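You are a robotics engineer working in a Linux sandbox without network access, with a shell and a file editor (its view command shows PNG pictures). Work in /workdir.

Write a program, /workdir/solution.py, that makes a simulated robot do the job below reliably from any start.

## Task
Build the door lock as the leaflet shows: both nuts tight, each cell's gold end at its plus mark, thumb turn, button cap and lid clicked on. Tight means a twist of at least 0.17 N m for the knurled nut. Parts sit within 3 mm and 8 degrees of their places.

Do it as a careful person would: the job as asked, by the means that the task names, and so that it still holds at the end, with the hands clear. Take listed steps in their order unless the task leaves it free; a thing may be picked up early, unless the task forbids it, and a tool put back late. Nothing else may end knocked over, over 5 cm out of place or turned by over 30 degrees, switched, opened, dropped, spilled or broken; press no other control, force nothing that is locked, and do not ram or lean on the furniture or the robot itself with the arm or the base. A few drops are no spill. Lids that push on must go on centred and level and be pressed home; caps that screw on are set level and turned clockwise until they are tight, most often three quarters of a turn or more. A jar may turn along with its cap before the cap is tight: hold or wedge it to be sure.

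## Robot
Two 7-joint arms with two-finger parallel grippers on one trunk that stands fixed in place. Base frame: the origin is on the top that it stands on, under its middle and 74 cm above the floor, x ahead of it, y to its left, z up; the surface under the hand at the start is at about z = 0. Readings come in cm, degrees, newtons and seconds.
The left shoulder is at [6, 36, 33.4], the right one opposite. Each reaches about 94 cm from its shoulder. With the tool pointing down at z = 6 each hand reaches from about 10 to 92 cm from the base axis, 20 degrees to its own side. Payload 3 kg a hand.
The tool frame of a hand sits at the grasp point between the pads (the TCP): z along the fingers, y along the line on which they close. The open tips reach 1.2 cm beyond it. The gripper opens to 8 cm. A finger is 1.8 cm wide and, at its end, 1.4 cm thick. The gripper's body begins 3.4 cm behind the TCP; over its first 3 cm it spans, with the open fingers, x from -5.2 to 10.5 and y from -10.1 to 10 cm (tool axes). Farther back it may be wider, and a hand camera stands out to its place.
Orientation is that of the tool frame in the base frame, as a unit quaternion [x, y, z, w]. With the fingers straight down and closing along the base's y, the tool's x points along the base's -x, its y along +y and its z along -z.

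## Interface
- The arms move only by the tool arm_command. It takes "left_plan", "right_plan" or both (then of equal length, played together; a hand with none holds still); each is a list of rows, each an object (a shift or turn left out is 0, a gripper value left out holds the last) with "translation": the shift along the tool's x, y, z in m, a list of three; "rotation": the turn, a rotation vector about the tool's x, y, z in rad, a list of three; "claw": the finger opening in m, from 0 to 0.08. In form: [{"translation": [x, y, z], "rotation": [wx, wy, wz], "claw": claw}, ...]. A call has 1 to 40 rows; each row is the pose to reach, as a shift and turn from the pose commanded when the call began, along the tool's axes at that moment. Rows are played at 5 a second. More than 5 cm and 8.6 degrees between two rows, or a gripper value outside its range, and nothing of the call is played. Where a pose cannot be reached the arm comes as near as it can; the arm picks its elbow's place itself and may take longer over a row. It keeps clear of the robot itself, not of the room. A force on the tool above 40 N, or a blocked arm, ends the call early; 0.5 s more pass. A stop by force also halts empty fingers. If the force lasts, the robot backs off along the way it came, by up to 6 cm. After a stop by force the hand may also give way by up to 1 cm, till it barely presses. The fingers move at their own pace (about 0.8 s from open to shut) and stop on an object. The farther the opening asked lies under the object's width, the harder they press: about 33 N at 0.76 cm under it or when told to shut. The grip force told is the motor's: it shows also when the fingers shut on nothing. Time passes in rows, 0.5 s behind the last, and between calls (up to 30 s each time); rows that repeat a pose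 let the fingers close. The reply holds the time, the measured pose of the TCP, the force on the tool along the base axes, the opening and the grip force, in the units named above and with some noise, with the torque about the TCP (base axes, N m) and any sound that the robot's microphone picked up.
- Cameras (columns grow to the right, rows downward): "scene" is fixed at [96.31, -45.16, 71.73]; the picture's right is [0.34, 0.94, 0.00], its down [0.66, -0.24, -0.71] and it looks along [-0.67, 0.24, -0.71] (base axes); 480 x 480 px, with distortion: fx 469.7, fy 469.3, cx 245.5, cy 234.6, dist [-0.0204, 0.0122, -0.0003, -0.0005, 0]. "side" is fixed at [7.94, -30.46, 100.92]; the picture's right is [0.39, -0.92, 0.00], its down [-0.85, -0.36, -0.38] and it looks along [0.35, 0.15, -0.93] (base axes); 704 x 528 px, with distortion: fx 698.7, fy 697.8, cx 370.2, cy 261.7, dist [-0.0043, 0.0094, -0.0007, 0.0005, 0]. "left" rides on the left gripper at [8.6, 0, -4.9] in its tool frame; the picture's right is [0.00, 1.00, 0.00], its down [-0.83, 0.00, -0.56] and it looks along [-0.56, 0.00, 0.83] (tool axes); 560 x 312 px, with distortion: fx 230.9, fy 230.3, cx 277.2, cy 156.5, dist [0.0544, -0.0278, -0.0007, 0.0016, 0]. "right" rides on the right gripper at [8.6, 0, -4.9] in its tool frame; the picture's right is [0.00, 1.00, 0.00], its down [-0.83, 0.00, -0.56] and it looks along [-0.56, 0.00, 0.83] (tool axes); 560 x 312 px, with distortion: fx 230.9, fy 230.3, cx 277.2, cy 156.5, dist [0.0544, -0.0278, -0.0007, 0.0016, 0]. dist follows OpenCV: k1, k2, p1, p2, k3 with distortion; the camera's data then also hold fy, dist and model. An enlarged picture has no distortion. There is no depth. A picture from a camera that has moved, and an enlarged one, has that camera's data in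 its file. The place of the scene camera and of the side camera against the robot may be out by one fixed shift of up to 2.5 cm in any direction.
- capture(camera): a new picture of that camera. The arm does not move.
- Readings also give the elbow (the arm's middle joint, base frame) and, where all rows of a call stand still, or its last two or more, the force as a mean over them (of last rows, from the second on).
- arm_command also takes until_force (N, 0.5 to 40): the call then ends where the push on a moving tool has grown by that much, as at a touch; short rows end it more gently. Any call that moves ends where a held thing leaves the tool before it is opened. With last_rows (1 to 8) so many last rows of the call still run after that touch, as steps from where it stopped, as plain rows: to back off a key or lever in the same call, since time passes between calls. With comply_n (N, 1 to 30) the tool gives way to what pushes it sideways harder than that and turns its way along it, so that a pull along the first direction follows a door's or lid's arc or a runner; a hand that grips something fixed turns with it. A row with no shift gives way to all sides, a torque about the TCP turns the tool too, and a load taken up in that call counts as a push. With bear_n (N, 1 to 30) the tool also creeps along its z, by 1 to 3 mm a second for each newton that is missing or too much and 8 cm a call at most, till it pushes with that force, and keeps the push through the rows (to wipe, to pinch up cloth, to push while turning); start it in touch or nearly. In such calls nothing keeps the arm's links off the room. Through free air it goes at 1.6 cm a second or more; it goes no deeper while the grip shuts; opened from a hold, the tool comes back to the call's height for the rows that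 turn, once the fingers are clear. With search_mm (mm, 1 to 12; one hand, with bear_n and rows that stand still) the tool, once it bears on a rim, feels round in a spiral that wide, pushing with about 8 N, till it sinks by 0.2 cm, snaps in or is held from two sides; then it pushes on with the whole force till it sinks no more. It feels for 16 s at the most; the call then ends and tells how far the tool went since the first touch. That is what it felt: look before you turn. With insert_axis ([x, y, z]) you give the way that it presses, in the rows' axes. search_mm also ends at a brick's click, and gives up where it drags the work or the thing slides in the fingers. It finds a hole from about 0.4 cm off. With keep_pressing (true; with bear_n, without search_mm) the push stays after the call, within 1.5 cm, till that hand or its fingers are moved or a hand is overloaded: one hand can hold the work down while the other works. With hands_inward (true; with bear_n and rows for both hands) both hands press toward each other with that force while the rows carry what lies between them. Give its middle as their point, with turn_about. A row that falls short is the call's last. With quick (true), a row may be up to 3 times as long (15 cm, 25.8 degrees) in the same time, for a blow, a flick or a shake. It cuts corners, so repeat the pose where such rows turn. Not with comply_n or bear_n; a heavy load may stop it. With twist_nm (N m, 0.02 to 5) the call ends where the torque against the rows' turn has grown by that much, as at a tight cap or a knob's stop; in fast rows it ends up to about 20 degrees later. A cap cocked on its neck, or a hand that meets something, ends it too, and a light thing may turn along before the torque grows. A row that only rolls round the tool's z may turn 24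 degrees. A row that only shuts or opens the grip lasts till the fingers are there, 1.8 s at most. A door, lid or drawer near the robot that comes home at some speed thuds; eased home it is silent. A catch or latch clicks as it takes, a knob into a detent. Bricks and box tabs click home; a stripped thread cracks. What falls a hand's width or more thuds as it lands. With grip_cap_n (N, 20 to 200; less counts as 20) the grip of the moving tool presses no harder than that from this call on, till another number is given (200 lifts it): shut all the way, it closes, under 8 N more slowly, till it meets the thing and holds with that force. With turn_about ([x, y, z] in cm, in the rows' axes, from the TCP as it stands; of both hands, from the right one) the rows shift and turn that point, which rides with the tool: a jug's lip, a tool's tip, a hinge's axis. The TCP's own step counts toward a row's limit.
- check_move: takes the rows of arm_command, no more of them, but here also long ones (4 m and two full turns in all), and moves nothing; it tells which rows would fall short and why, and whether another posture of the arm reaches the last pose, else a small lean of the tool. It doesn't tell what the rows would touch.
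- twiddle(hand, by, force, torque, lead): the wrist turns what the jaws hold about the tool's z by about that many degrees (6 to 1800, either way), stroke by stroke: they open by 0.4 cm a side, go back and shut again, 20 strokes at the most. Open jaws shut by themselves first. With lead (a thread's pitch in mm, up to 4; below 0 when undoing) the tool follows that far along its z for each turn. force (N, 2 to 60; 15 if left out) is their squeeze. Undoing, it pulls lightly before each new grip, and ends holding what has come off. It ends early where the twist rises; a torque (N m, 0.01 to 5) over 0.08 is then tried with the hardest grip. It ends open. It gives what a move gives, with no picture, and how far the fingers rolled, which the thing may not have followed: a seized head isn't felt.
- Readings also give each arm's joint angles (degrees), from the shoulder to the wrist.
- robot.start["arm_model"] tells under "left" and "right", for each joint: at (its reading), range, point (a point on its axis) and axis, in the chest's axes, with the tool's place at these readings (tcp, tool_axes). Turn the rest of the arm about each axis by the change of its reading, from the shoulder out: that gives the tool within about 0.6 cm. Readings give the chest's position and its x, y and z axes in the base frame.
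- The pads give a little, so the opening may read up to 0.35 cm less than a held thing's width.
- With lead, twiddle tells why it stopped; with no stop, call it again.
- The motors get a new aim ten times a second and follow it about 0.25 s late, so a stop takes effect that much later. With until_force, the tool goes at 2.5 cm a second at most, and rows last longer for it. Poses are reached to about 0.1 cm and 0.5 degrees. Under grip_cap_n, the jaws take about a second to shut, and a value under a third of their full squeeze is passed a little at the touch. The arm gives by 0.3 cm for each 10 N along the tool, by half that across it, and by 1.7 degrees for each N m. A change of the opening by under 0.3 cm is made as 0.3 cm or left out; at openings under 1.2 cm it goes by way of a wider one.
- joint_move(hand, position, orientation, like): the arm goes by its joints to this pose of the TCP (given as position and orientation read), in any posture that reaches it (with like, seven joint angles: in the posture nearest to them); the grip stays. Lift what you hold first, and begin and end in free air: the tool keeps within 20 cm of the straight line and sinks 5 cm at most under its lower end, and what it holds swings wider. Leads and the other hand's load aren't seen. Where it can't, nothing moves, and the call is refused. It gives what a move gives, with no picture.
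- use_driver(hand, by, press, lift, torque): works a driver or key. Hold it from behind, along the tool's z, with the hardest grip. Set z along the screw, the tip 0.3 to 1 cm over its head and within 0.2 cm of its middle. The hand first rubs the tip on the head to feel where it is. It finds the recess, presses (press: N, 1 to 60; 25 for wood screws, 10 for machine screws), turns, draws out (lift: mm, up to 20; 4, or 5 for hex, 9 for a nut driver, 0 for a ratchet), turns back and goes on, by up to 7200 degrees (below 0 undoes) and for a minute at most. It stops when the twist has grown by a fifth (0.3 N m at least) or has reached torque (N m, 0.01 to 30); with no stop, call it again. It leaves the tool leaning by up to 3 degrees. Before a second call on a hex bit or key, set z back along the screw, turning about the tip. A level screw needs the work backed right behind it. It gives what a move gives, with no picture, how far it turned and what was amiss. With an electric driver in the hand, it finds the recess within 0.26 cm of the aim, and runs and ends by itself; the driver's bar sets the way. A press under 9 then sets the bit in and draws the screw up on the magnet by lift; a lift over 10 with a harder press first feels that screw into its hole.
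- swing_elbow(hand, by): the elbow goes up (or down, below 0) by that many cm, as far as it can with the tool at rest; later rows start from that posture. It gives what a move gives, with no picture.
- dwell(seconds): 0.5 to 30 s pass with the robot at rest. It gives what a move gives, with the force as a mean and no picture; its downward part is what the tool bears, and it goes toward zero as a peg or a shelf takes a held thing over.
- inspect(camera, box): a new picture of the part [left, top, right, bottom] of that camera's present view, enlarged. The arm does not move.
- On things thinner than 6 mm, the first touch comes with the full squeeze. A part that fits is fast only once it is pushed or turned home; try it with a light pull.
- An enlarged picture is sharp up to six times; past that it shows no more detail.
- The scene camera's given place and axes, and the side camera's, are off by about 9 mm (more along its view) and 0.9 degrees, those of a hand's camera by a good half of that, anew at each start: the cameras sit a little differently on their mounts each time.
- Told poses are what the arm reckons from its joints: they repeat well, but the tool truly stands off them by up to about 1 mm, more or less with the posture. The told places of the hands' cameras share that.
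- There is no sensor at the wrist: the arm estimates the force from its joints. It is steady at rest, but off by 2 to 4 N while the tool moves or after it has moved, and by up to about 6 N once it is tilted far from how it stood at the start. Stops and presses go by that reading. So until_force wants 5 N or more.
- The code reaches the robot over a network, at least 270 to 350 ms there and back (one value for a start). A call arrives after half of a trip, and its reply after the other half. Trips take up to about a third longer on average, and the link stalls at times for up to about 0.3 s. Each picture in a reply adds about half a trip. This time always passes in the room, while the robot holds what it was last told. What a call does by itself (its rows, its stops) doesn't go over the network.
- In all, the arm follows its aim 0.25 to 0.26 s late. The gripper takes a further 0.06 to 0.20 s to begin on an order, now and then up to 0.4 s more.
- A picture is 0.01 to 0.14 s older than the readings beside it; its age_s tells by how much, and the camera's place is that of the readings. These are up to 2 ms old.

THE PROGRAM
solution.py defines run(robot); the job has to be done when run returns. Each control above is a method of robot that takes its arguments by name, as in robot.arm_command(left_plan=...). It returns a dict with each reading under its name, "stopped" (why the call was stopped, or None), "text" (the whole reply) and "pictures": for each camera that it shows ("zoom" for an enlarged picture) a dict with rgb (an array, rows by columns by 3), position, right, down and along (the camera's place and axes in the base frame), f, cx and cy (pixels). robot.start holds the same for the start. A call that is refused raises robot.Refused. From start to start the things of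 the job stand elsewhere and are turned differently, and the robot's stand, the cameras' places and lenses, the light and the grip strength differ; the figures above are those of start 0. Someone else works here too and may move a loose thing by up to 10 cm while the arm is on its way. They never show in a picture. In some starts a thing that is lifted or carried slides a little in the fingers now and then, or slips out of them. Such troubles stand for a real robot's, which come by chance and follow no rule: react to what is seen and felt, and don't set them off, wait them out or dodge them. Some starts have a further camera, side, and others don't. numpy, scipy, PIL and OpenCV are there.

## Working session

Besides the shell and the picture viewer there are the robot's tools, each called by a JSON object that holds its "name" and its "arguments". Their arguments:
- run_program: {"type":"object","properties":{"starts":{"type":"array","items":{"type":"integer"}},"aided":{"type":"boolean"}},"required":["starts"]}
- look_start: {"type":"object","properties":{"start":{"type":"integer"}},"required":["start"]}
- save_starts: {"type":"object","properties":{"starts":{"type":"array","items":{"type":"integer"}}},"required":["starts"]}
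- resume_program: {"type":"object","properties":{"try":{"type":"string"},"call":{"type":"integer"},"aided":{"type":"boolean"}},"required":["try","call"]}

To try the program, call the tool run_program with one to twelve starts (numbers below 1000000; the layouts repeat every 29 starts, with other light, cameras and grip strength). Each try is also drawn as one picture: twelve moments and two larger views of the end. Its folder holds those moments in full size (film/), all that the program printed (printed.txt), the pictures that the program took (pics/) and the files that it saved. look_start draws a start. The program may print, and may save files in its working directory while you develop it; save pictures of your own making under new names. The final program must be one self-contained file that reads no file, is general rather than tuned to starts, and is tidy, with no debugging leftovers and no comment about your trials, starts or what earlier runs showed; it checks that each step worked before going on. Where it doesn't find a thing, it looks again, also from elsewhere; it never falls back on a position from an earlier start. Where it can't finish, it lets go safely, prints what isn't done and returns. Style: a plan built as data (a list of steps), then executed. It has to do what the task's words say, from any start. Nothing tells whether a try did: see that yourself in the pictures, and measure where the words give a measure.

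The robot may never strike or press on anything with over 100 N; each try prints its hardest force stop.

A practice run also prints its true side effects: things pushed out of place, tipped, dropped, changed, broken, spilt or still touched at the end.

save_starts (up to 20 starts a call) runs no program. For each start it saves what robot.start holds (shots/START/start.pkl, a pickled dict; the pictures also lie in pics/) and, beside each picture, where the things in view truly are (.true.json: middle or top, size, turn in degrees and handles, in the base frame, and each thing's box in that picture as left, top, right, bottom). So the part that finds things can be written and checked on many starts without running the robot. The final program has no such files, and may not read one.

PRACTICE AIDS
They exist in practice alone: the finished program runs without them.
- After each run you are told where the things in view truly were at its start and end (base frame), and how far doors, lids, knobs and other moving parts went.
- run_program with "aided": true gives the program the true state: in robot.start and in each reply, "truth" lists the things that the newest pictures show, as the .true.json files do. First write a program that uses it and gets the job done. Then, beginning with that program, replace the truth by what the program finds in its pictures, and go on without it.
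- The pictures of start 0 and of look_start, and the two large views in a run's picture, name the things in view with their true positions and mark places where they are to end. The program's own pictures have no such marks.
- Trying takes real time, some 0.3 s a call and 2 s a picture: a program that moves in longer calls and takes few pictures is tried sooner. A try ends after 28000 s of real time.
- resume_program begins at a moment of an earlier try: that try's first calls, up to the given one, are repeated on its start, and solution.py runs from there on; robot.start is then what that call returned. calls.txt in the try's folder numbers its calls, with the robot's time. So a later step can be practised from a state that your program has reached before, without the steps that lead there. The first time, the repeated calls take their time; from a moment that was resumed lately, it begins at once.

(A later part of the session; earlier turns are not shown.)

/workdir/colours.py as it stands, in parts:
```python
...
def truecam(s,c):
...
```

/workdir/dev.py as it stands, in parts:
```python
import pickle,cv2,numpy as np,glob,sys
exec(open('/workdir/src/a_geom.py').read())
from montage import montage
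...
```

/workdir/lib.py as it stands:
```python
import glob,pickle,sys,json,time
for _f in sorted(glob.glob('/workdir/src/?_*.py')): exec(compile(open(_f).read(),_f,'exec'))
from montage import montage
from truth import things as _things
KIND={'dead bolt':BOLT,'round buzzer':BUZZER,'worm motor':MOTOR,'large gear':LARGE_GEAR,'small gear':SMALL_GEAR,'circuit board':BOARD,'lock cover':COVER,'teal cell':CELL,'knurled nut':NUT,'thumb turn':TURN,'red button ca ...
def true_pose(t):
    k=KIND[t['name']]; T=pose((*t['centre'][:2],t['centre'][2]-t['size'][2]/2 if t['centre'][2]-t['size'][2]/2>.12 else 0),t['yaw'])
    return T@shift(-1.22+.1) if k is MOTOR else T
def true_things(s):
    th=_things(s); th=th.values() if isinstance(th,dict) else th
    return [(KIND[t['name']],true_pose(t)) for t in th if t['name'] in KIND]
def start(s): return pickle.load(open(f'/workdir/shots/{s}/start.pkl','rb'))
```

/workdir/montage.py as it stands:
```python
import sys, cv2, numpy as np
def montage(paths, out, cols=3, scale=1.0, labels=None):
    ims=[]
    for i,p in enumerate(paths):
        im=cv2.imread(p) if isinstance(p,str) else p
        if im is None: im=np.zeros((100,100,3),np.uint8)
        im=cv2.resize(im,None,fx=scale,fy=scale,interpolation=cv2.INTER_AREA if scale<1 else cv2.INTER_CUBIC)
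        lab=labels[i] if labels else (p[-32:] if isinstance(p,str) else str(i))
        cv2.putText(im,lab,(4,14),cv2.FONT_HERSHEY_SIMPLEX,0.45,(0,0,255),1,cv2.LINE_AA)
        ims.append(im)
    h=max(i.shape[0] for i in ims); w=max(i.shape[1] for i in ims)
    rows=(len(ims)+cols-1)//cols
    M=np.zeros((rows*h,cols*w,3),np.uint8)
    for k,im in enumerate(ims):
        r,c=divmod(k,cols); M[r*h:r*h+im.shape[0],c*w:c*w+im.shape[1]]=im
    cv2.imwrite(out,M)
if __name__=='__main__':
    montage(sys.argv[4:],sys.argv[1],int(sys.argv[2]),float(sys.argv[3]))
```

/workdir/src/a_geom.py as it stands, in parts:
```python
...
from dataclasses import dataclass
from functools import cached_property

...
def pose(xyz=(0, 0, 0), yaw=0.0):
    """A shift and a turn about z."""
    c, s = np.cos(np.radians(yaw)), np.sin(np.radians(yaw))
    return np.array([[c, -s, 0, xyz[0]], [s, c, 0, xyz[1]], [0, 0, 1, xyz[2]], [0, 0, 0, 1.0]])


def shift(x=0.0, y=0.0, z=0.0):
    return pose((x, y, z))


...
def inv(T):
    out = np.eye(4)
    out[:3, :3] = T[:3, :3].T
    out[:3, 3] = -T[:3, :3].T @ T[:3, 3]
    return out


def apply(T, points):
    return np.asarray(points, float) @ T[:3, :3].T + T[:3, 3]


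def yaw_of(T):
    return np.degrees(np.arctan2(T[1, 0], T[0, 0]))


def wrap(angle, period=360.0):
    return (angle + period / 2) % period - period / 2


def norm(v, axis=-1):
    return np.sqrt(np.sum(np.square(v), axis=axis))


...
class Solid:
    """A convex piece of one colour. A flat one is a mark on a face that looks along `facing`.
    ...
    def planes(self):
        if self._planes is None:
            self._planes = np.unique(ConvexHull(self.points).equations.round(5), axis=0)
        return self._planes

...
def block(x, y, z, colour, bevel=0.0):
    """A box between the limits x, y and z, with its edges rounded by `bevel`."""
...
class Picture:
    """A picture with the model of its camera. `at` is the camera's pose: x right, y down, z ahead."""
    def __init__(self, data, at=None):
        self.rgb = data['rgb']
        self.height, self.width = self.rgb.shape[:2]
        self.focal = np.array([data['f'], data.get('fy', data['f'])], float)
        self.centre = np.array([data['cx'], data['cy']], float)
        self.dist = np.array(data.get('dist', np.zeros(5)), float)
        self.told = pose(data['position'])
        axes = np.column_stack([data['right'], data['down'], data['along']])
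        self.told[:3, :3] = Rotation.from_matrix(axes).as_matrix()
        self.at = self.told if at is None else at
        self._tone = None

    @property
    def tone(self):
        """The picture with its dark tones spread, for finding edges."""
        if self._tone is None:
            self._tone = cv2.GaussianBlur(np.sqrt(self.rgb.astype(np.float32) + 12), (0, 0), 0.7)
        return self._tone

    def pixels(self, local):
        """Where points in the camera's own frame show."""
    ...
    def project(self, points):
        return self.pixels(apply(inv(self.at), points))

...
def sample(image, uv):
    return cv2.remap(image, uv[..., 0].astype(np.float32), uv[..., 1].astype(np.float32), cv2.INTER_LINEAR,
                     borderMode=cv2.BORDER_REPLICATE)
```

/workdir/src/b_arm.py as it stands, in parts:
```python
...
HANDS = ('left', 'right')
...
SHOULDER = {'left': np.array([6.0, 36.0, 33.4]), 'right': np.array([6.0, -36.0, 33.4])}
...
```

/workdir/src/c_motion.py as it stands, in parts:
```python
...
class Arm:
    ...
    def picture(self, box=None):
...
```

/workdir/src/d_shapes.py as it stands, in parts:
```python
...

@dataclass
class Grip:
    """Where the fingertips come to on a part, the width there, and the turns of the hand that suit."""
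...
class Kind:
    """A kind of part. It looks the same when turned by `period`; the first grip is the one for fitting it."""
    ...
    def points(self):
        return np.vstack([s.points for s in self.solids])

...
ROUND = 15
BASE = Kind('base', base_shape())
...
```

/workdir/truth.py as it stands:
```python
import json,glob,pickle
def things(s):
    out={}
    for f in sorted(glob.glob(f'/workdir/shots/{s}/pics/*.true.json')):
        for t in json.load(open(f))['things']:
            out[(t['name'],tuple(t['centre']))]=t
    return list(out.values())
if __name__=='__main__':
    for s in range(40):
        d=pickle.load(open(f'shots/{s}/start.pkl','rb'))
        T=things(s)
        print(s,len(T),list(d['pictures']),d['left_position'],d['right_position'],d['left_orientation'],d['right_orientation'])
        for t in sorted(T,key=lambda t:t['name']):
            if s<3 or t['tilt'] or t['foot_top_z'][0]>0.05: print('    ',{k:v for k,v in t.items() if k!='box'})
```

```bash
cd /workdir; cat > src/e_vision.py <<'E'


# ---------------------------------------------------------------- finding things by their colours
# A colour is a range of brightness, red and blue (logs, against green), all taken against the table top's colour.

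COLOURS = {
    'black': ((-9, -1.05), (-0.35, 0.3), (-0.3, 0.3)),
    'hole': ((-9, -0.9), (-1, 1), (-1, 1)),
    'grey': ((-0.9, 0.3), (0.0, 0.2), (0.1, 0.3)),
    'steel': ((-0.85, 0.9), (0.07, 0.22), (0.05, 0.26)),
    'white': ((-0.15, 0.9), (0.08, 0.24), (-0.02, 0.18)),
    'paper': ((-0.9, 0.9), (0.08, 0.26), (-0.05, 0.18)),
    'gold': ((-1.7, 0.8), (0.12, 0.48), (-1.6, -0.14)),
    'wood': ((-0.9, 0.5), (0.24, 0.55), (-0.5, -0.12)),
    'orange': ((-1.6, 0.2), (0.56, 1.3), (-1.7, -0.4)),
    'red': ((-1.4, 0.3), (0.5, 1.9), (-0.25, 0.2)),
    'teal': ((-1.4, 0.2), (-1.4, -0.3), (0.05, 0.35)),
    'blue': ((-1.8, 0.2), (-1.3, -0.1), (0.45, 1.2)),
    'board': ((-2.3, -0.35), (-1.7, -0.35), (-0.8, -0.08)),
}


def shade(picture, colour):
    """How well each pixel has this colour, from 0 to 1."""
    if not picture.shades:
        logs = np.log(cv2.GaussianBlur(picture.rgb.astype(np.float32), (0, 0), 0.6) + 4)
        few = logs[::3, ::3].reshape(-1, 3)
        green = few[:, 1] - (few[:, 0] + few[:, 2]) / 2
        top = few[(green > 0.07) & (green < 0.3) & (few[:, 1] > 4.2)]
        logs -= np.median(top, axis=0) if len(top) > 0.03 * len(few) else np.log([150, 172, 152])
        light, red, blue = logs.mean(2), logs[..., 0] - logs[..., 1], logs[..., 2] - logs[..., 1]
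        picture.shades['tones'] = light, red, blue
        dark = np.clip(-light, 0, 1.5)
        picture.shades['table'] = np.min([(0.095 - (red + blue) / 2) / 0.04, (0.15 + 0.08 * dark - np.abs(red - blue)) / 0.05,
                                          ((red + blue) / 2 + 0.16 + 0.15 * dark) / 0.06, (light + 1.5) / 0.4],
                                         axis=0).clip(0, 1)
    if colour not in picture.shades:
        tones, table = picture.shades['tones'], picture.shades['table']
        beyond = [np.maximum(lo - tone, tone - hi) / soft
                  for tone, (lo, hi), soft in zip(tones, COLOURS[colour], (0.3, 0.06, 0.06))]
        own = (1 - np.max(beyond, axis=0)).clip(0, 1)
        picture.shades[colour] = own if colour in ('black', 'hole') else np.maximum(own, 0.25) * (1 - 0.9 * table)
    return picture.shades[colour]


@cache
def probes(kind):
    """Points by colour on what shows of a kind from above, and points that ring its outline."""
    cell = kind.radius / 50
    corner = kind.points.min(0)[:2] - 22 * cell
    size = ((np.ptp(kind.points, axis=0)[1::-1]) / cell).astype(int) + 45
    which = np.zeros(size, np.uint8)
    for k in np.argsort([s.points[:, 2].max() + 1e-3 * (s.facing is not None) for s in kind.solids]):
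        outline = cv2.convexHull(((kind.solids[k].points[:, :2] - corner) / cell * 16).astype(np.int32))
        cv2.fillConvexPoly(which, outline, int(k) + 1, shift=4)

    def spread(mask, count):
        rows, columns = np.nonzero(mask)
        xy = np.c_[columns, rows] * cell + corner
        chosen, gap = [0], norm(xy - xy[0])
        while len(chosen) < min(count, len(xy)):
            chosen.append(gap.argmax())
            gap = np.minimum(gap, norm(xy - xy[chosen[-1]]))
        return xy[chosen], rows[chosen], columns[chosen]

    def height(k, xy):
        solid = kind.solids[k]
        if solid.facing is not None:
            return solid.points[0, 2]
        up = solid.planes[solid.planes[:, 2] > 0.05]
        return np.min(-(up[:, :2] @ xy + up[:, 3]) / up[:, 2])

    inner = {}
    for colour in sorted({s.colour for s in kind.solids} - {''}):
        mask = np.isin(which, [k + 1 for k, s in enumerate(kind.solids) if s.colour == colour])
        depth = ndimage.distance_transform_edt(mask) * cell
        if mask.any():
            count = int(np.clip(np.sqrt(mask.sum()) / 2.5, 4, 30))
            xy, rows, columns = spread(depth >= min(0.15 + kind.radius / 30, 0.6 * depth.max()), count)
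            inner[colour] = np.c_[xy, [height(k - 1, p) for k, p in zip(which[rows, columns], xy)]]
    away, nearest = ndimage.distance_transform_edt(which == 0, return_indices=True)
    xy, rows, columns = spread(np.abs(away - min(0.25 / cell + 2, 20)) < 1, 24)
    tops = [kind.solids[k - 1].points[:, 2].max() for k in which[tuple(nearest[:, rows, columns])]]
    return inner, np.c_[xy, np.zeros(len(xy))], np.c_[xy, tops]


def match(picture, kind, places, z=0.0):
    """How well the picture shows this kind standing at each place (x, y, yaw), from 0 to 1."""
    view = inv(picture.at).astype(np.float32)
    c, s = (f(np.radians(places[:, 2:])).astype(np.float32) for f in (np.cos, np.sin))
    x, y = places[:, :1].astype(np.float32), places[:, 1:2].astype(np.float32)

    def seen(colour, p):
        p = p.astype(np.float32)
        world = np.stack([x + c * p[:, 0] - s * p[:, 1], y + s * p[:, 0] + c * p[:, 1], 0 * x + z + p[:, 2]], -1)
        uv = picture.pixels(world @ view[:3, :3].T + view[:3, 3]).astype(np.float32)
        return np.vstack([cv2.remap(shade(picture, colour), part, None, cv2.INTER_LINEAR)
                          for part in np.array_split(uv, 1 + len(uv) // 30000)])

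    inner, low, high = probes(kind)
    shares = [seen(colour, p).mean(1) for colour, p in inner.items()]
    weights = np.sqrt([len(p) for p in inner.values()])
    inside = np.exp(np.average(np.log(np.array(shares) * 0.9 + 0.1), axis=0, weights=weights))
    return inside * (0.2 + 0.8 * np.maximum(seen('table', low), seen('table', high)).mean(1))


def spot(picture, kind, middle, reach, count=1):
    """The best matches (score, pose) of a kind within reach of a point on the table."""
    step = max(0.25, kind.radius / 9)
    line = np.arange(-reach, reach + step / 2, step)
    grid = np.stack(np.meshgrid(line, line), -1).reshape(-1, 2) + np.asarray(middle)[:2]
    inner = probes(kind)[0]
    colour = min(inner, key=lambda name: (name in ('hole', 'white', 'steel', 'grey', 'black', 'gold'), -len(inner[name])))
    key = inner[colour][norm(inner[colour] - inner[colour].mean(0)).argmin()]
    local = apply(inv(picture.at), np.c_[grid, np.full(len(grid), key[2])])
    uv = picture.pixels(local)
    ahead = picture.inside(uv) & (local[:, 2] > 3)
    seeds = grid[ahead][shade(picture, colour)[tuple(np.rint(uv[ahead, ::-1]).astype(int).T)] > 0.55]
    yaw_step = 360 if kind.period == ROUND else 15
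    places = np.array([(*(seed - pose(yaw=yaw)[:2, :2] @ key[:2]), yaw) for yaw in np.arange(0, kind.period, yaw_step)
                       for seed in seeds[::1 + len(seeds) // 2500]]).reshape(-1, 3)
    found = []
    scores = match(picture, kind, places) if len(places) else np.zeros(0)
    while len(found) < count + 1 and len(scores) and scores.max() > 0.2:
        best = places[scores.argmax()]
        scores[norm(places[:, :2] - best[:2]) < min(kind.radius, 1.2 + kind.radius / 4)] = 0
        for scale in (1, 0.5, 0.25):
            near = best + scale * np.array(list(itertools.product(
                step * np.arange(-2, 3) / 2, step * np.arange(-2, 3) / 2, [0] if kind.period == ROUND else [-8, -4, 0, 4, 8])))
            value = match(picture, kind, near)
            best = np.average(near, axis=0, weights=np.exp((value - value.max()) / 0.01))
        found.append((float(value.max()), pose((*best[:2], 0), best[2])))
    return sorted(found, key=lambda item: -item[0])
E
python - <<'E'
s=open('/workdir/src/a_geom.py').read()
s=s.replace("import cached_property","import cache, cached_property").replace("        self._tone = None\n\n    @property\n    def tone","        self.shades = {}\n\n    @cached_property\n    def tone")
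s=s.replace("""        if self._tone is None:
            self._tone = cv2.GaussianBlur(np.sqrt(self.rgb.astype(np.float32) + 12), (0, 0), 0.7)
        return self._tone""","""        return cv2.GaussianBlur(np.sqrt(self.rgb.astype(np.float32) + 12), (0, 0), 0.7)""")
open('/workdir/src/a_geom.py','w').write(s)
s=open('/workdir/src/d_shapes.py').read()
s=s.replace("@dataclass\nclass Kind","@dataclass(eq=False)\nclass Kind")
s+='''RACK = Kind('rack', [block((-7.3, 7.3), (-1.5, 1.5), (0, 0.5), 'wood')]
            + [block((x + side - 0.15, x + side + 0.15), (-1.5, 1.5), (0.5, 0.9), 'wood')
               for x in (-5.7, -1.9, 1.9, 5.7) for side in (-0.9, 0.9)], 180)
LEAFLET = Kind('leaflet', [Solid([(x, y, z) for x in (-21, 21) for y, z in ((0, 0), (13.5, 26.5), (13.6, 0))], 'paper')])
'''
open('/workdir/src/d_shapes.py','w').write(s)
E
cat > t_spot.py <<'E'
from lib import *
from colours import truecam
out={}
for s in range(40):
    d=start(s); line=f'{s:2d} '; t0=time.time()
    for c in('scene','side'):
        if c not in d['pictures']: continue
        p=Picture(d['pictures'][c])
        for k in(BASE,LEAFLET):
            r=spot(p,k,(40,0),70)
            line+=f'{c[:2]} {k.name[:4]} '+(f'{r[0][0]:.2f}/{r[1][0] if len(r)>1 else 0:.2f} {r[0][1][0,3]:5.1f} {r[0][1][1,3]:5.1f} {yaw_of(r[0][1]):5.0f} | ' if r else 'none | ')
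            out[s,c,k.name]=r
    print(line,round(time.time()-t0,1))
pickle.dump(out,open('spots.pkl','wb'))
E
python t_spot.py
```

```text
 0 sc base 0.71/0.50  31.0 -16.9   -45 | sc leaf 0.78/0.76   1.1 -45.7   -14 | si base 0.88/0.55  32.5 -15.9   -45 | si leaf 0.68/0.63  27.6  -3.5   138 |  1.0
 1 sc base 0.80/0.57  32.6 -22.8   -92 | sc leaf 0.84/0.84  45.2  45.5  -156 | si base 0.86/0.44  30.3 -23.9   -91 | si leaf 0.67/0.65  54.8 -56.9   116 |  1.6
 2 sc base 0.75/0.46  31.0 -22.3   -90 | sc leaf 0.82/0.79  24.5 -28.9   -93 | si base 0.83/0.58  30.5 -23.8   -89 | si leaf 0.67/0.61  23.3 -36.6    48 |  1.3
 3 sc base 0.84/0.47  32.8 -16.5   -45 | sc leaf 0.68/0.64  68.2   7.9   149 | si base 0.83/0.46  30.8 -16.8   -46 | si leaf 0.74/0.69   2.4  41.8  -125 |  1.0
 4 sc base 0.62/0.48  27.2 -12.7   -45 | sc leaf 0.80/0.69  15.6  19.8   -72 | si base 0.87/0.51  31.7 -16.1   -48 | si leaf 0.65/0.63  46.0 -51.8     9 |  1.2
 5 sc base 0.72/0.47  34.2 -18.4   -47 | sc leaf 0.72/0.70   5.8 -17.8   -72 | si base 0.85/0.47  35.1 -20.7   -46 | si leaf 0.69/0.68  52.8  -2.0   -43 |  1.6
 6 sc base 0.82/0.44  31.3 -14.5   -46 | sc leaf 0.80/0.77  98.0 -48.1    61 | si base 0.87/0.43  31.0 -16.9   -47 | si leaf 0.71/0.68  40.6 -48.9     4 |  1.0
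 7 sc base 0.73/0.46  31.7 -14.3   -45 | sc leaf 0.74/0.64  59.7  13.7   132 | si base 0.86/0.50  31.3 -16.8   -47 | si leaf 0.67/0.65  66.5 -10.0   110 |  0.9
 8 sc base 0.71/0.47  40.0  24.6  -136 | sc leaf 0.87/0.84  87.8  75.4   142 | si base 0.78/0.48  40.4  25.9  -136 | si leaf 0.70/0.61  36.8  17.8    17 |  0.9
 9 sc base 0.80/0.61  27.3 -19.4   -91 | sc leaf 0.70/0.69  69.5 -67.6    79 | si base 0.77/0.44  25.5 -19.8   -92 | si leaf 0.77/0.75  17.5 -63.8    11 |  1.2
10 sc base 0.88/0.60  25.6 -19.3   -89 | sc leaf 0.79/0.76  70.7 -66.7    97 | si base 0.83/0.51  26.2 -18.8   -89 | si leaf 0.64/0.60  60.9 -23.1    98 |  1.2
11 sc base 0.81/0.46  27.2 -16.4   -92 | sc leaf 0.75/0.67  60.4 -35.3    74 | si base 0.79/0.56  25.2 -19.7   -90 | si leaf 0.67/0.64  -5.1  36.0  -132 |  1.3
12 sc base 0.77/0.44  32.6 -16.3   -46 | sc leaf 0.74/0.73  -4.2  32.5   179 | si base 0.85/0.50  30.8 -16.6   -45 | si leaf 0.66/0.64  65.7 -10.8   100 |  1.0
13 sc base 0.79/0.54  30.9 -15.9   -46 | sc leaf 0.76/0.70  39.4   9.0   134 | si base 0.84/0.51  30.4 -16.6   -45 | si leaf 0.67/0.64  67.4  -4.8   123 |  1.0
14 sc base 0.87/0.49  33.4 -16.2   -46 | sc leaf 0.80/0.78  98.1 -50.3    46 | si base 0.84/0.46  31.9 -16.4   -46 | si leaf 0.67/0.60  47.2   5.4   -42 |  1.2
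15 sc base 0.79/0.45  31.8 -17.4   -45 | sc leaf 0.77/0.70 101.6 -46.3    73 | si base 0.79/0.44  30.6 -16.6   -47 | si leaf 0.72/0.63  63.0   1.5   138 |  1.2
16 sc base 0.84/0.46  39.3  22.3  -135 | sc leaf 0.65/0.63  74.1  15.7    76 | si base 0.71/0.48  40.6  25.5  -137 | si leaf 0.85/0.84  49.2 -18.1    49 |  1.3
17 sc base 0.82/0.41  32.0 -17.5   -47 | sc leaf 0.79/0.77   0.1  27.7  -179 | si base 0.87/0.55  32.2 -15.2   -46 | si leaf 0.67/0.66  66.9 -12.7    92 |  1.1
18 sc base 0.80/0.47  39.4  26.3  -138 | sc leaf 0.75/0.74  34.9 -41.3    52 | si base 0.85/0.46  40.3  26.6  -138 | si leaf 0.73/0.63  51.6   3.6  -132 |  1.3
19 sc base 0.79/0.54  30.8 -13.3   -47 | sc leaf 0.74/0.72   4.0  34.8   -78 | si base 0.84/0.44  31.8 -15.0   -45 | si leaf 0.67/0.62  70.7 -12.5   109 |  1.4
20 sc base 0.68/0.47  30.0 -17.8   -43 | sc leaf 0.75/0.73  -5.2  29.8  -178 | si base 0.79/0.44  31.6 -16.6   -44 | si leaf 0.65/0.63  45.5   5.4   -44 |  1.1
21 sc base 0.45/0.43  53.7  -0.8    47 | sc leaf 0.63/0.63  70.1 -16.4   -46 | si base 0.48/0.37  30.8 -16.1   -44 | si leaf 0.71/0.68   9.1 -47.4   -13 |  0.8
22 sc base 0.80/0.51  27.3 -16.2   -91 | sc leaf 0.78/0.72  21.6 -17.3    35 | si base 0.85/0.52  25.4 -18.7   -90 | si leaf 0.74/0.68  24.2 -27.3    66 |  1.3
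23 sc base 0.65/0.47  32.5 -16.7   -45 | sc leaf 0.76/0.76  80.7 -60.1    15 | si base 0.87/0.49  30.0 -17.1   -45 | si leaf 0.62/0.60  42.1   6.9   -46 |  1.1
24 sc base 0.79/0.71  32.0 -17.2   -45 | sc leaf 0.74/0.68  66.2  -1.6   159 | si base 0.84/0.47  30.1 -16.7   -47 | si leaf 0.64/0.62  69.6 -24.2    70 |  1.4
25 sc base 0.82/0.58  31.8 -19.0   -47 | sc leaf 0.78/0.78 101.1 -56.7    49 | si base 0.81/0.54  30.5 -16.4   -47 | si leaf 0.80/0.78  80.2 -44.2   166 |  1.1
26 sc base 0.74/0.42  34.3 -18.0   -44 | sc leaf 0.76/0.72  40.0 -22.2    49 | si base 0.56/0.43  32.4 -16.9   -45 | si leaf 0.78/0.72  51.1 -20.8   176 |  1.4
27 sc base 0.67/0.46  33.4 -17.7   -46 | sc leaf 0.73/0.69  21.4 -26.7  -158 | si base 0.84/0.44  31.1 -16.9   -44 | si leaf 0.63/0.62  52.9   2.0   135 |  1.3
28 sc base 0.84/0.52  32.3 -23.8   -89 | sc leaf 0.68/0.66  -4.5 -36.7  -105 | si base 0.57/0.42  30.3 -23.0   -91 | si leaf 0.84/0.70  52.4 -72.3   -23 |  1.2
29 sc base 0.82/0.50  30.2 -16.0   -45 | sc leaf 0.78/0.77   1.1  32.5   149 | si base 0.87/0.54  31.1 -15.5   -45 | si leaf 0.64/0.63  58.8   7.6   145 |  1.3
30 sc base 0.70/0.59  31.8 -24.7   -90 | sc leaf 0.84/0.79  13.2 -42.7   115 | si base 0.71/0.49  30.4 -23.9   -92 | si leaf 0.71/0.67  31.5 -50.0    59 |  1.0
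31 sc base 0.78/0.44  30.0 -24.7   -91 | sc leaf 0.73/0.69  72.7 -68.9    98 | si base 0.51/0.39  30.7 -24.3   -91 | si leaf 0.73/0.69  43.2 -35.2   104 |  1.2
32 sc base 0.86/0.46  30.9 -15.6   -46 | sc leaf 0.77/0.74  28.9 -23.5    84 | si base 0.86/0.46  31.5 -16.3   -46 | si leaf 0.68/0.67  -3.6 -34.6   -44 |  1.4
33 sc base 0.84/0.46  30.6 -15.2   -46 | sc leaf 0.69/0.69   6.5   5.7   134 | si base 0.87/0.46  32.3 -16.9   -48 | si leaf 0.64/0.57  49.2  23.5   113 |  1.1
34 sc base 0.74/0.51  38.5 -17.1   -45 | sc leaf 0.74/0.71  73.7 -16.2    90 | si base 0.79/0.46  34.9 -20.7   -47 | si leaf 0.70/0.63  53.5  -2.7   -44 |  1.5
35 sc base 0.83/0.46  31.8 -17.0   -46 | sc leaf 0.70/0.69  96.6 -41.6    81 | si base 0.84/0.43  31.1 -16.5   -45 | si leaf 0.65/0.60  49.4   1.4   -45 |  0.8
36 sc base 0.80/0.43  32.2 -15.8   -45 | sc leaf 0.66/0.58  98.9 -48.3    64 | si base 0.88/0.50  31.3 -18.0   -46 | si leaf 0.66/0.62  51.3  -1.4   -44 |  0.8
37 sc base 0.75/0.48  41.1  24.7  -137 | sc leaf 0.68/0.66  27.1  25.0   176 | si base 0.75/0.47  40.1  24.9  -136 | si leaf 0.70/0.60  35.8  17.4    14 |  0.8
38 sc base 0.73/0.47  24.8 -18.4   -91 | sc leaf 0.67/0.62  70.7  -0.3   159 | si base 0.80/0.45  25.1 -17.2   -91 | si leaf 0.80/0.73  40.2 -58.2    -9 |  1.4
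39 sc base 0.79/0.51  25.0 -18.1   -90 | sc leaf 0.78/0.75  18.6 -25.3    35 | si base 0.87/0.55  25.0 -18.8   -91 | si leaf 0.70/0.68  26.5 -23.3    71 |  1.0
```

```bash
cd /workdir; cat > t_plates.py <<'E'
from lib import *
from colours import truecam
from truth import things
P={}
for s in range(40):
    best=None
    for c in('side','scene'):
        p,th=truecam(s,c)
        if p is None: continue
        r=spot(p,BASE,(35,0),40)
        if r and (best is None or r[0][0]+.1*(c=='side')>best[0]): best=(r[0][0]+.1*(c=='side'),r[0][1])
    P[s]=best[1]; B=best[1]
    lf=[t for t in things(s) if 'leaf' in t['name']]
    xy=np.array([apply(inv(B),T[:3,3])[:2] for k,T in true_things(s)])
    print(s,round(best[0],2),B[:2,3].round(1),round(yaw_of(B)),len(xy),xy.min(0).round(),xy.max(0).round(),[(apply(inv(B),t['centre']).round(1).tolist(),t['size'],round(wrap(t['yaw']-yaw_of(B)))) for t in lf], apply(inv(B),[SHOULDER[h] for h in HANDS])[:,:2].round().tolist())
pickle.dump(P,open('plates.pkl','wb'))
E
python t_plates.py
```

```text
0 0.97 [ 31.2 -16.5] -46 16 [-31. -12.] [38. 22.] [] [[-55.0, 18.0], [-3.0, -32.0]]
1 0.94 [ 30.6 -23.8] -90 16 [-36. -10.] [39. 24.] [] [[-60.0, -25.0], [12.0, -25.0]]
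2 0.92 [ 30.5 -23.6] -90 16 [-36. -15.] [38. 29.] [] [[-60.0, -24.0], [12.0, -25.0]]
3 0.93 [ 31.3 -16.4] -45 16 [-34. -18.] [35. 22.] [] [[-55.0, 19.0], [-4.0, -32.0]]
4 0.96 [ 31.2 -16.6] -47 16 [-33. -14.] [39. 22.] [] [[-56.0, 17.0], [-3.0, -32.0]]
5 0.94 [ 34.7 -20.1] -47 16 [-32. -14.] [29. 22.] [] [[-60.0, 18.0], [-8.0, -32.0]]
6 0.97 [ 31.3 -16.6] -46 16 [-30. -18.] [30. 22.] [] [[-55.0, 18.0], [-3.0, -32.0]]
7 0.96 [ 31.2 -16.5] -47 16 [-34. -13.] [36. 22.] [] [[-55.0, 18.0], [-3.0, -32.0]]
8 0.87 [40.1 25.5] -136 16 [-30. -19.] [35. 21.] [] [[17.0, -31.0], [67.0, 20.0]]
9 0.85 [ 25.7 -19. ] -91 16 [-31. -13.] [39. 25.] [] [[-55.0, -20.0], [17.0, -19.0]]
10 0.93 [ 25.6 -18.9] -91 15 [-32. -12.] [41. 26.] [([2.4, 34.8, 13.3], [42.0, 19.3, 26.5], -1)] [[-55.0, -20.0], [17.0, -19.0]]
11 0.87 [ 25.3 -18.8] -92 16 [-45. -15.] [32. 29.] [] [[-54.0, -22.0], [18.0, -19.0]]
12 0.95 [ 31.1 -16.4] -45 16 [-35. -13.] [37. 27.] [] [[-55.0, 19.0], [-4.0, -32.0]]
13 0.92 [ 31.1 -16.5] -45 16 [-26. -15.] [33. 25.] [] [[-55.0, 19.0], [-4.0, -32.0]]
14 0.94 [ 31.2 -16.4] -46 16 [-23. -21.] [36. 23.] [] [[-55.0, 18.0], [-3.0, -32.0]]
15 0.89 [ 31.3 -16.4] -47 16 [-39. -20.] [40. 30.] [] [[-56.0, 17.0], [-3.0, -32.0]]
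16 0.83 [40.1 25.6] -136 16 [-35. -19.] [40. 21.] [] [[17.0, -31.0], [67.0, 20.0]]
17 0.96 [ 31.4 -16.5] -47 16 [-24. -16.] [33. 20.] [] [[-56.0, 17.0], [-3.0, -32.0]]
18 0.95 [39.9 25.3] -138 16 [-39. -16.] [30. 19.] [] [[18.0, -31.0], [66.0, 23.0]]
19 0.93 [ 31.2 -16.5] -46 16 [-33. -10.] [39. 22.] [] [[-55.0, 18.0], [-3.0, -32.0]]
20 0.89 [ 31.3 -16.2] -43 16 [-38. -17.] [32. 20.] [] [[-54.0, 20.0], [-5.0, -32.0]]
21 0.55 [ 31.4 -15.9] -37 16 [-31. -19.] [39. 24.] [] [[-51.0, 26.0], [-8.0, -31.0]]
22 0.93 [ 25.5 -18.6] -92 16 [-36. -21.] [39. 21.] [] [[-54.0, -21.0], [18.0, -19.0]]
23 0.96 [ 31.  -16.4] -44 16 [-32. -18.] [35. 22.] [] [[-54.0, 20.0], [-4.0, -31.0]]
24 0.94 [ 31.3 -16.5] -47 16 [-36. -22.] [34. 23.] [] [[-56.0, 17.0], [-3.0, -32.0]]
25 0.91 [ 31.2 -16.5] -48 16 [-30. -18.] [35. 22.] [] [[-56.0, 17.0], [-2.0, -32.0]]
26 0.71 [ 31.2 -16.5] -45 16 [-33. -12.] [36. 23.] [] [[-55.0, 19.0], [-4.0, -32.0]]
27 0.94 [ 31.1 -16.4] -47 16 [-38. -19.] [34. 22.] [] [[-55.0, 18.0], [-3.0, -32.0]]
28 0.83 [ 30.3 -23.6] -90 16 [-30. -19.] [41. 21.] [] [[-60.0, -24.0], [12.0, -24.0]]
29 0.97 [ 31.4 -16.5] -46 16 [-31. -12.] [38. 22.] [] [[-55.0, 18.0], [-4.0, -32.0]]
30 0.81 [ 30.6 -23.6] -92 16 [-35. -11.] [39. 25.] [] [[-59.0, -27.0], [13.0, -24.0]]
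31 0.79 [ 30.2 -23.5] -91 16 [-35. -15.] [38. 29.] [] [[-59.0, -25.0], [13.0, -24.0]]
32 0.97 [ 31.  -16.4] -45 16 [-34. -18.] [35. 22.] [] [[-55.0, 19.0], [-4.0, -32.0]]
33 0.97 [ 31.2 -16.5] -47 16 [-33. -14.] [39. 22.] [] [[-56.0, 17.0], [-3.0, -32.0]]
34 0.88 [ 34.7 -19.9] -46 16 [-32. -13.] [30. 21.] [] [[-60.0, 18.0], [-8.0, -32.0]]
35 0.97 [ 31.1 -16.5] -46 16 [-30. -18.] [30. 22.] [] [[-55.0, 18.0], [-3.0, -32.0]]
36 0.97 [ 31.4 -16.4] -46 16 [-34. -13.] [36. 22.] [] [[-55.0, 18.0], [-3.0, -32.0]]
37 0.85 [40.2 25.5] -135 15 [-30. -10.] [36. 21.] [([2.2, 35.6, 13.3], [42.0, 19.3, 26.5], 3)] [[17.0, -31.0], [68.0, 20.0]]
38 0.91 [ 25.7 -19. ] -91 16 [-31. -13.] [40. 25.] [] [[-55.0, -20.0], [17.0, -20.0]]
39 0.96 [ 25.3 -18.6] -92 16 [-32. -12.] [42. 25.] [] [[-54.0, -21.0], [18.0, -19.0]]
```

```bash
cd /workdir; cat > t_leaf.py <<'E'
from lib import *
from colours import truecam
P=pickle.load(open('plates.pkl','rb')); ims=[]
for s,c in((3,'side'),(16,'side'),(10,'scene'),(13,'scene'),(9,'scene'),(37,'scene')):
    p,_=truecam(s,c); B=pose(P[s][:3,3],round(yaw_of(P[s])/45)*45)
    u,v=np.meshgrid(np.arange(-28,28,.1),np.arange(35,-5,-.1))
    W=apply(B@shift(2.3,25.7),np.stack([u,v*13.5/29.74,v*26.5/29.74],-1))
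    im=sample(p.rgb[...,::-1].copy(),p.project(W)); cv2.rectangle(im,(70,53),(490,350),(255,0,255)); ims.append(im)
montage(ims,'view/a.png',3)
E
python t_leaf.py
```

```text
(no output)
```

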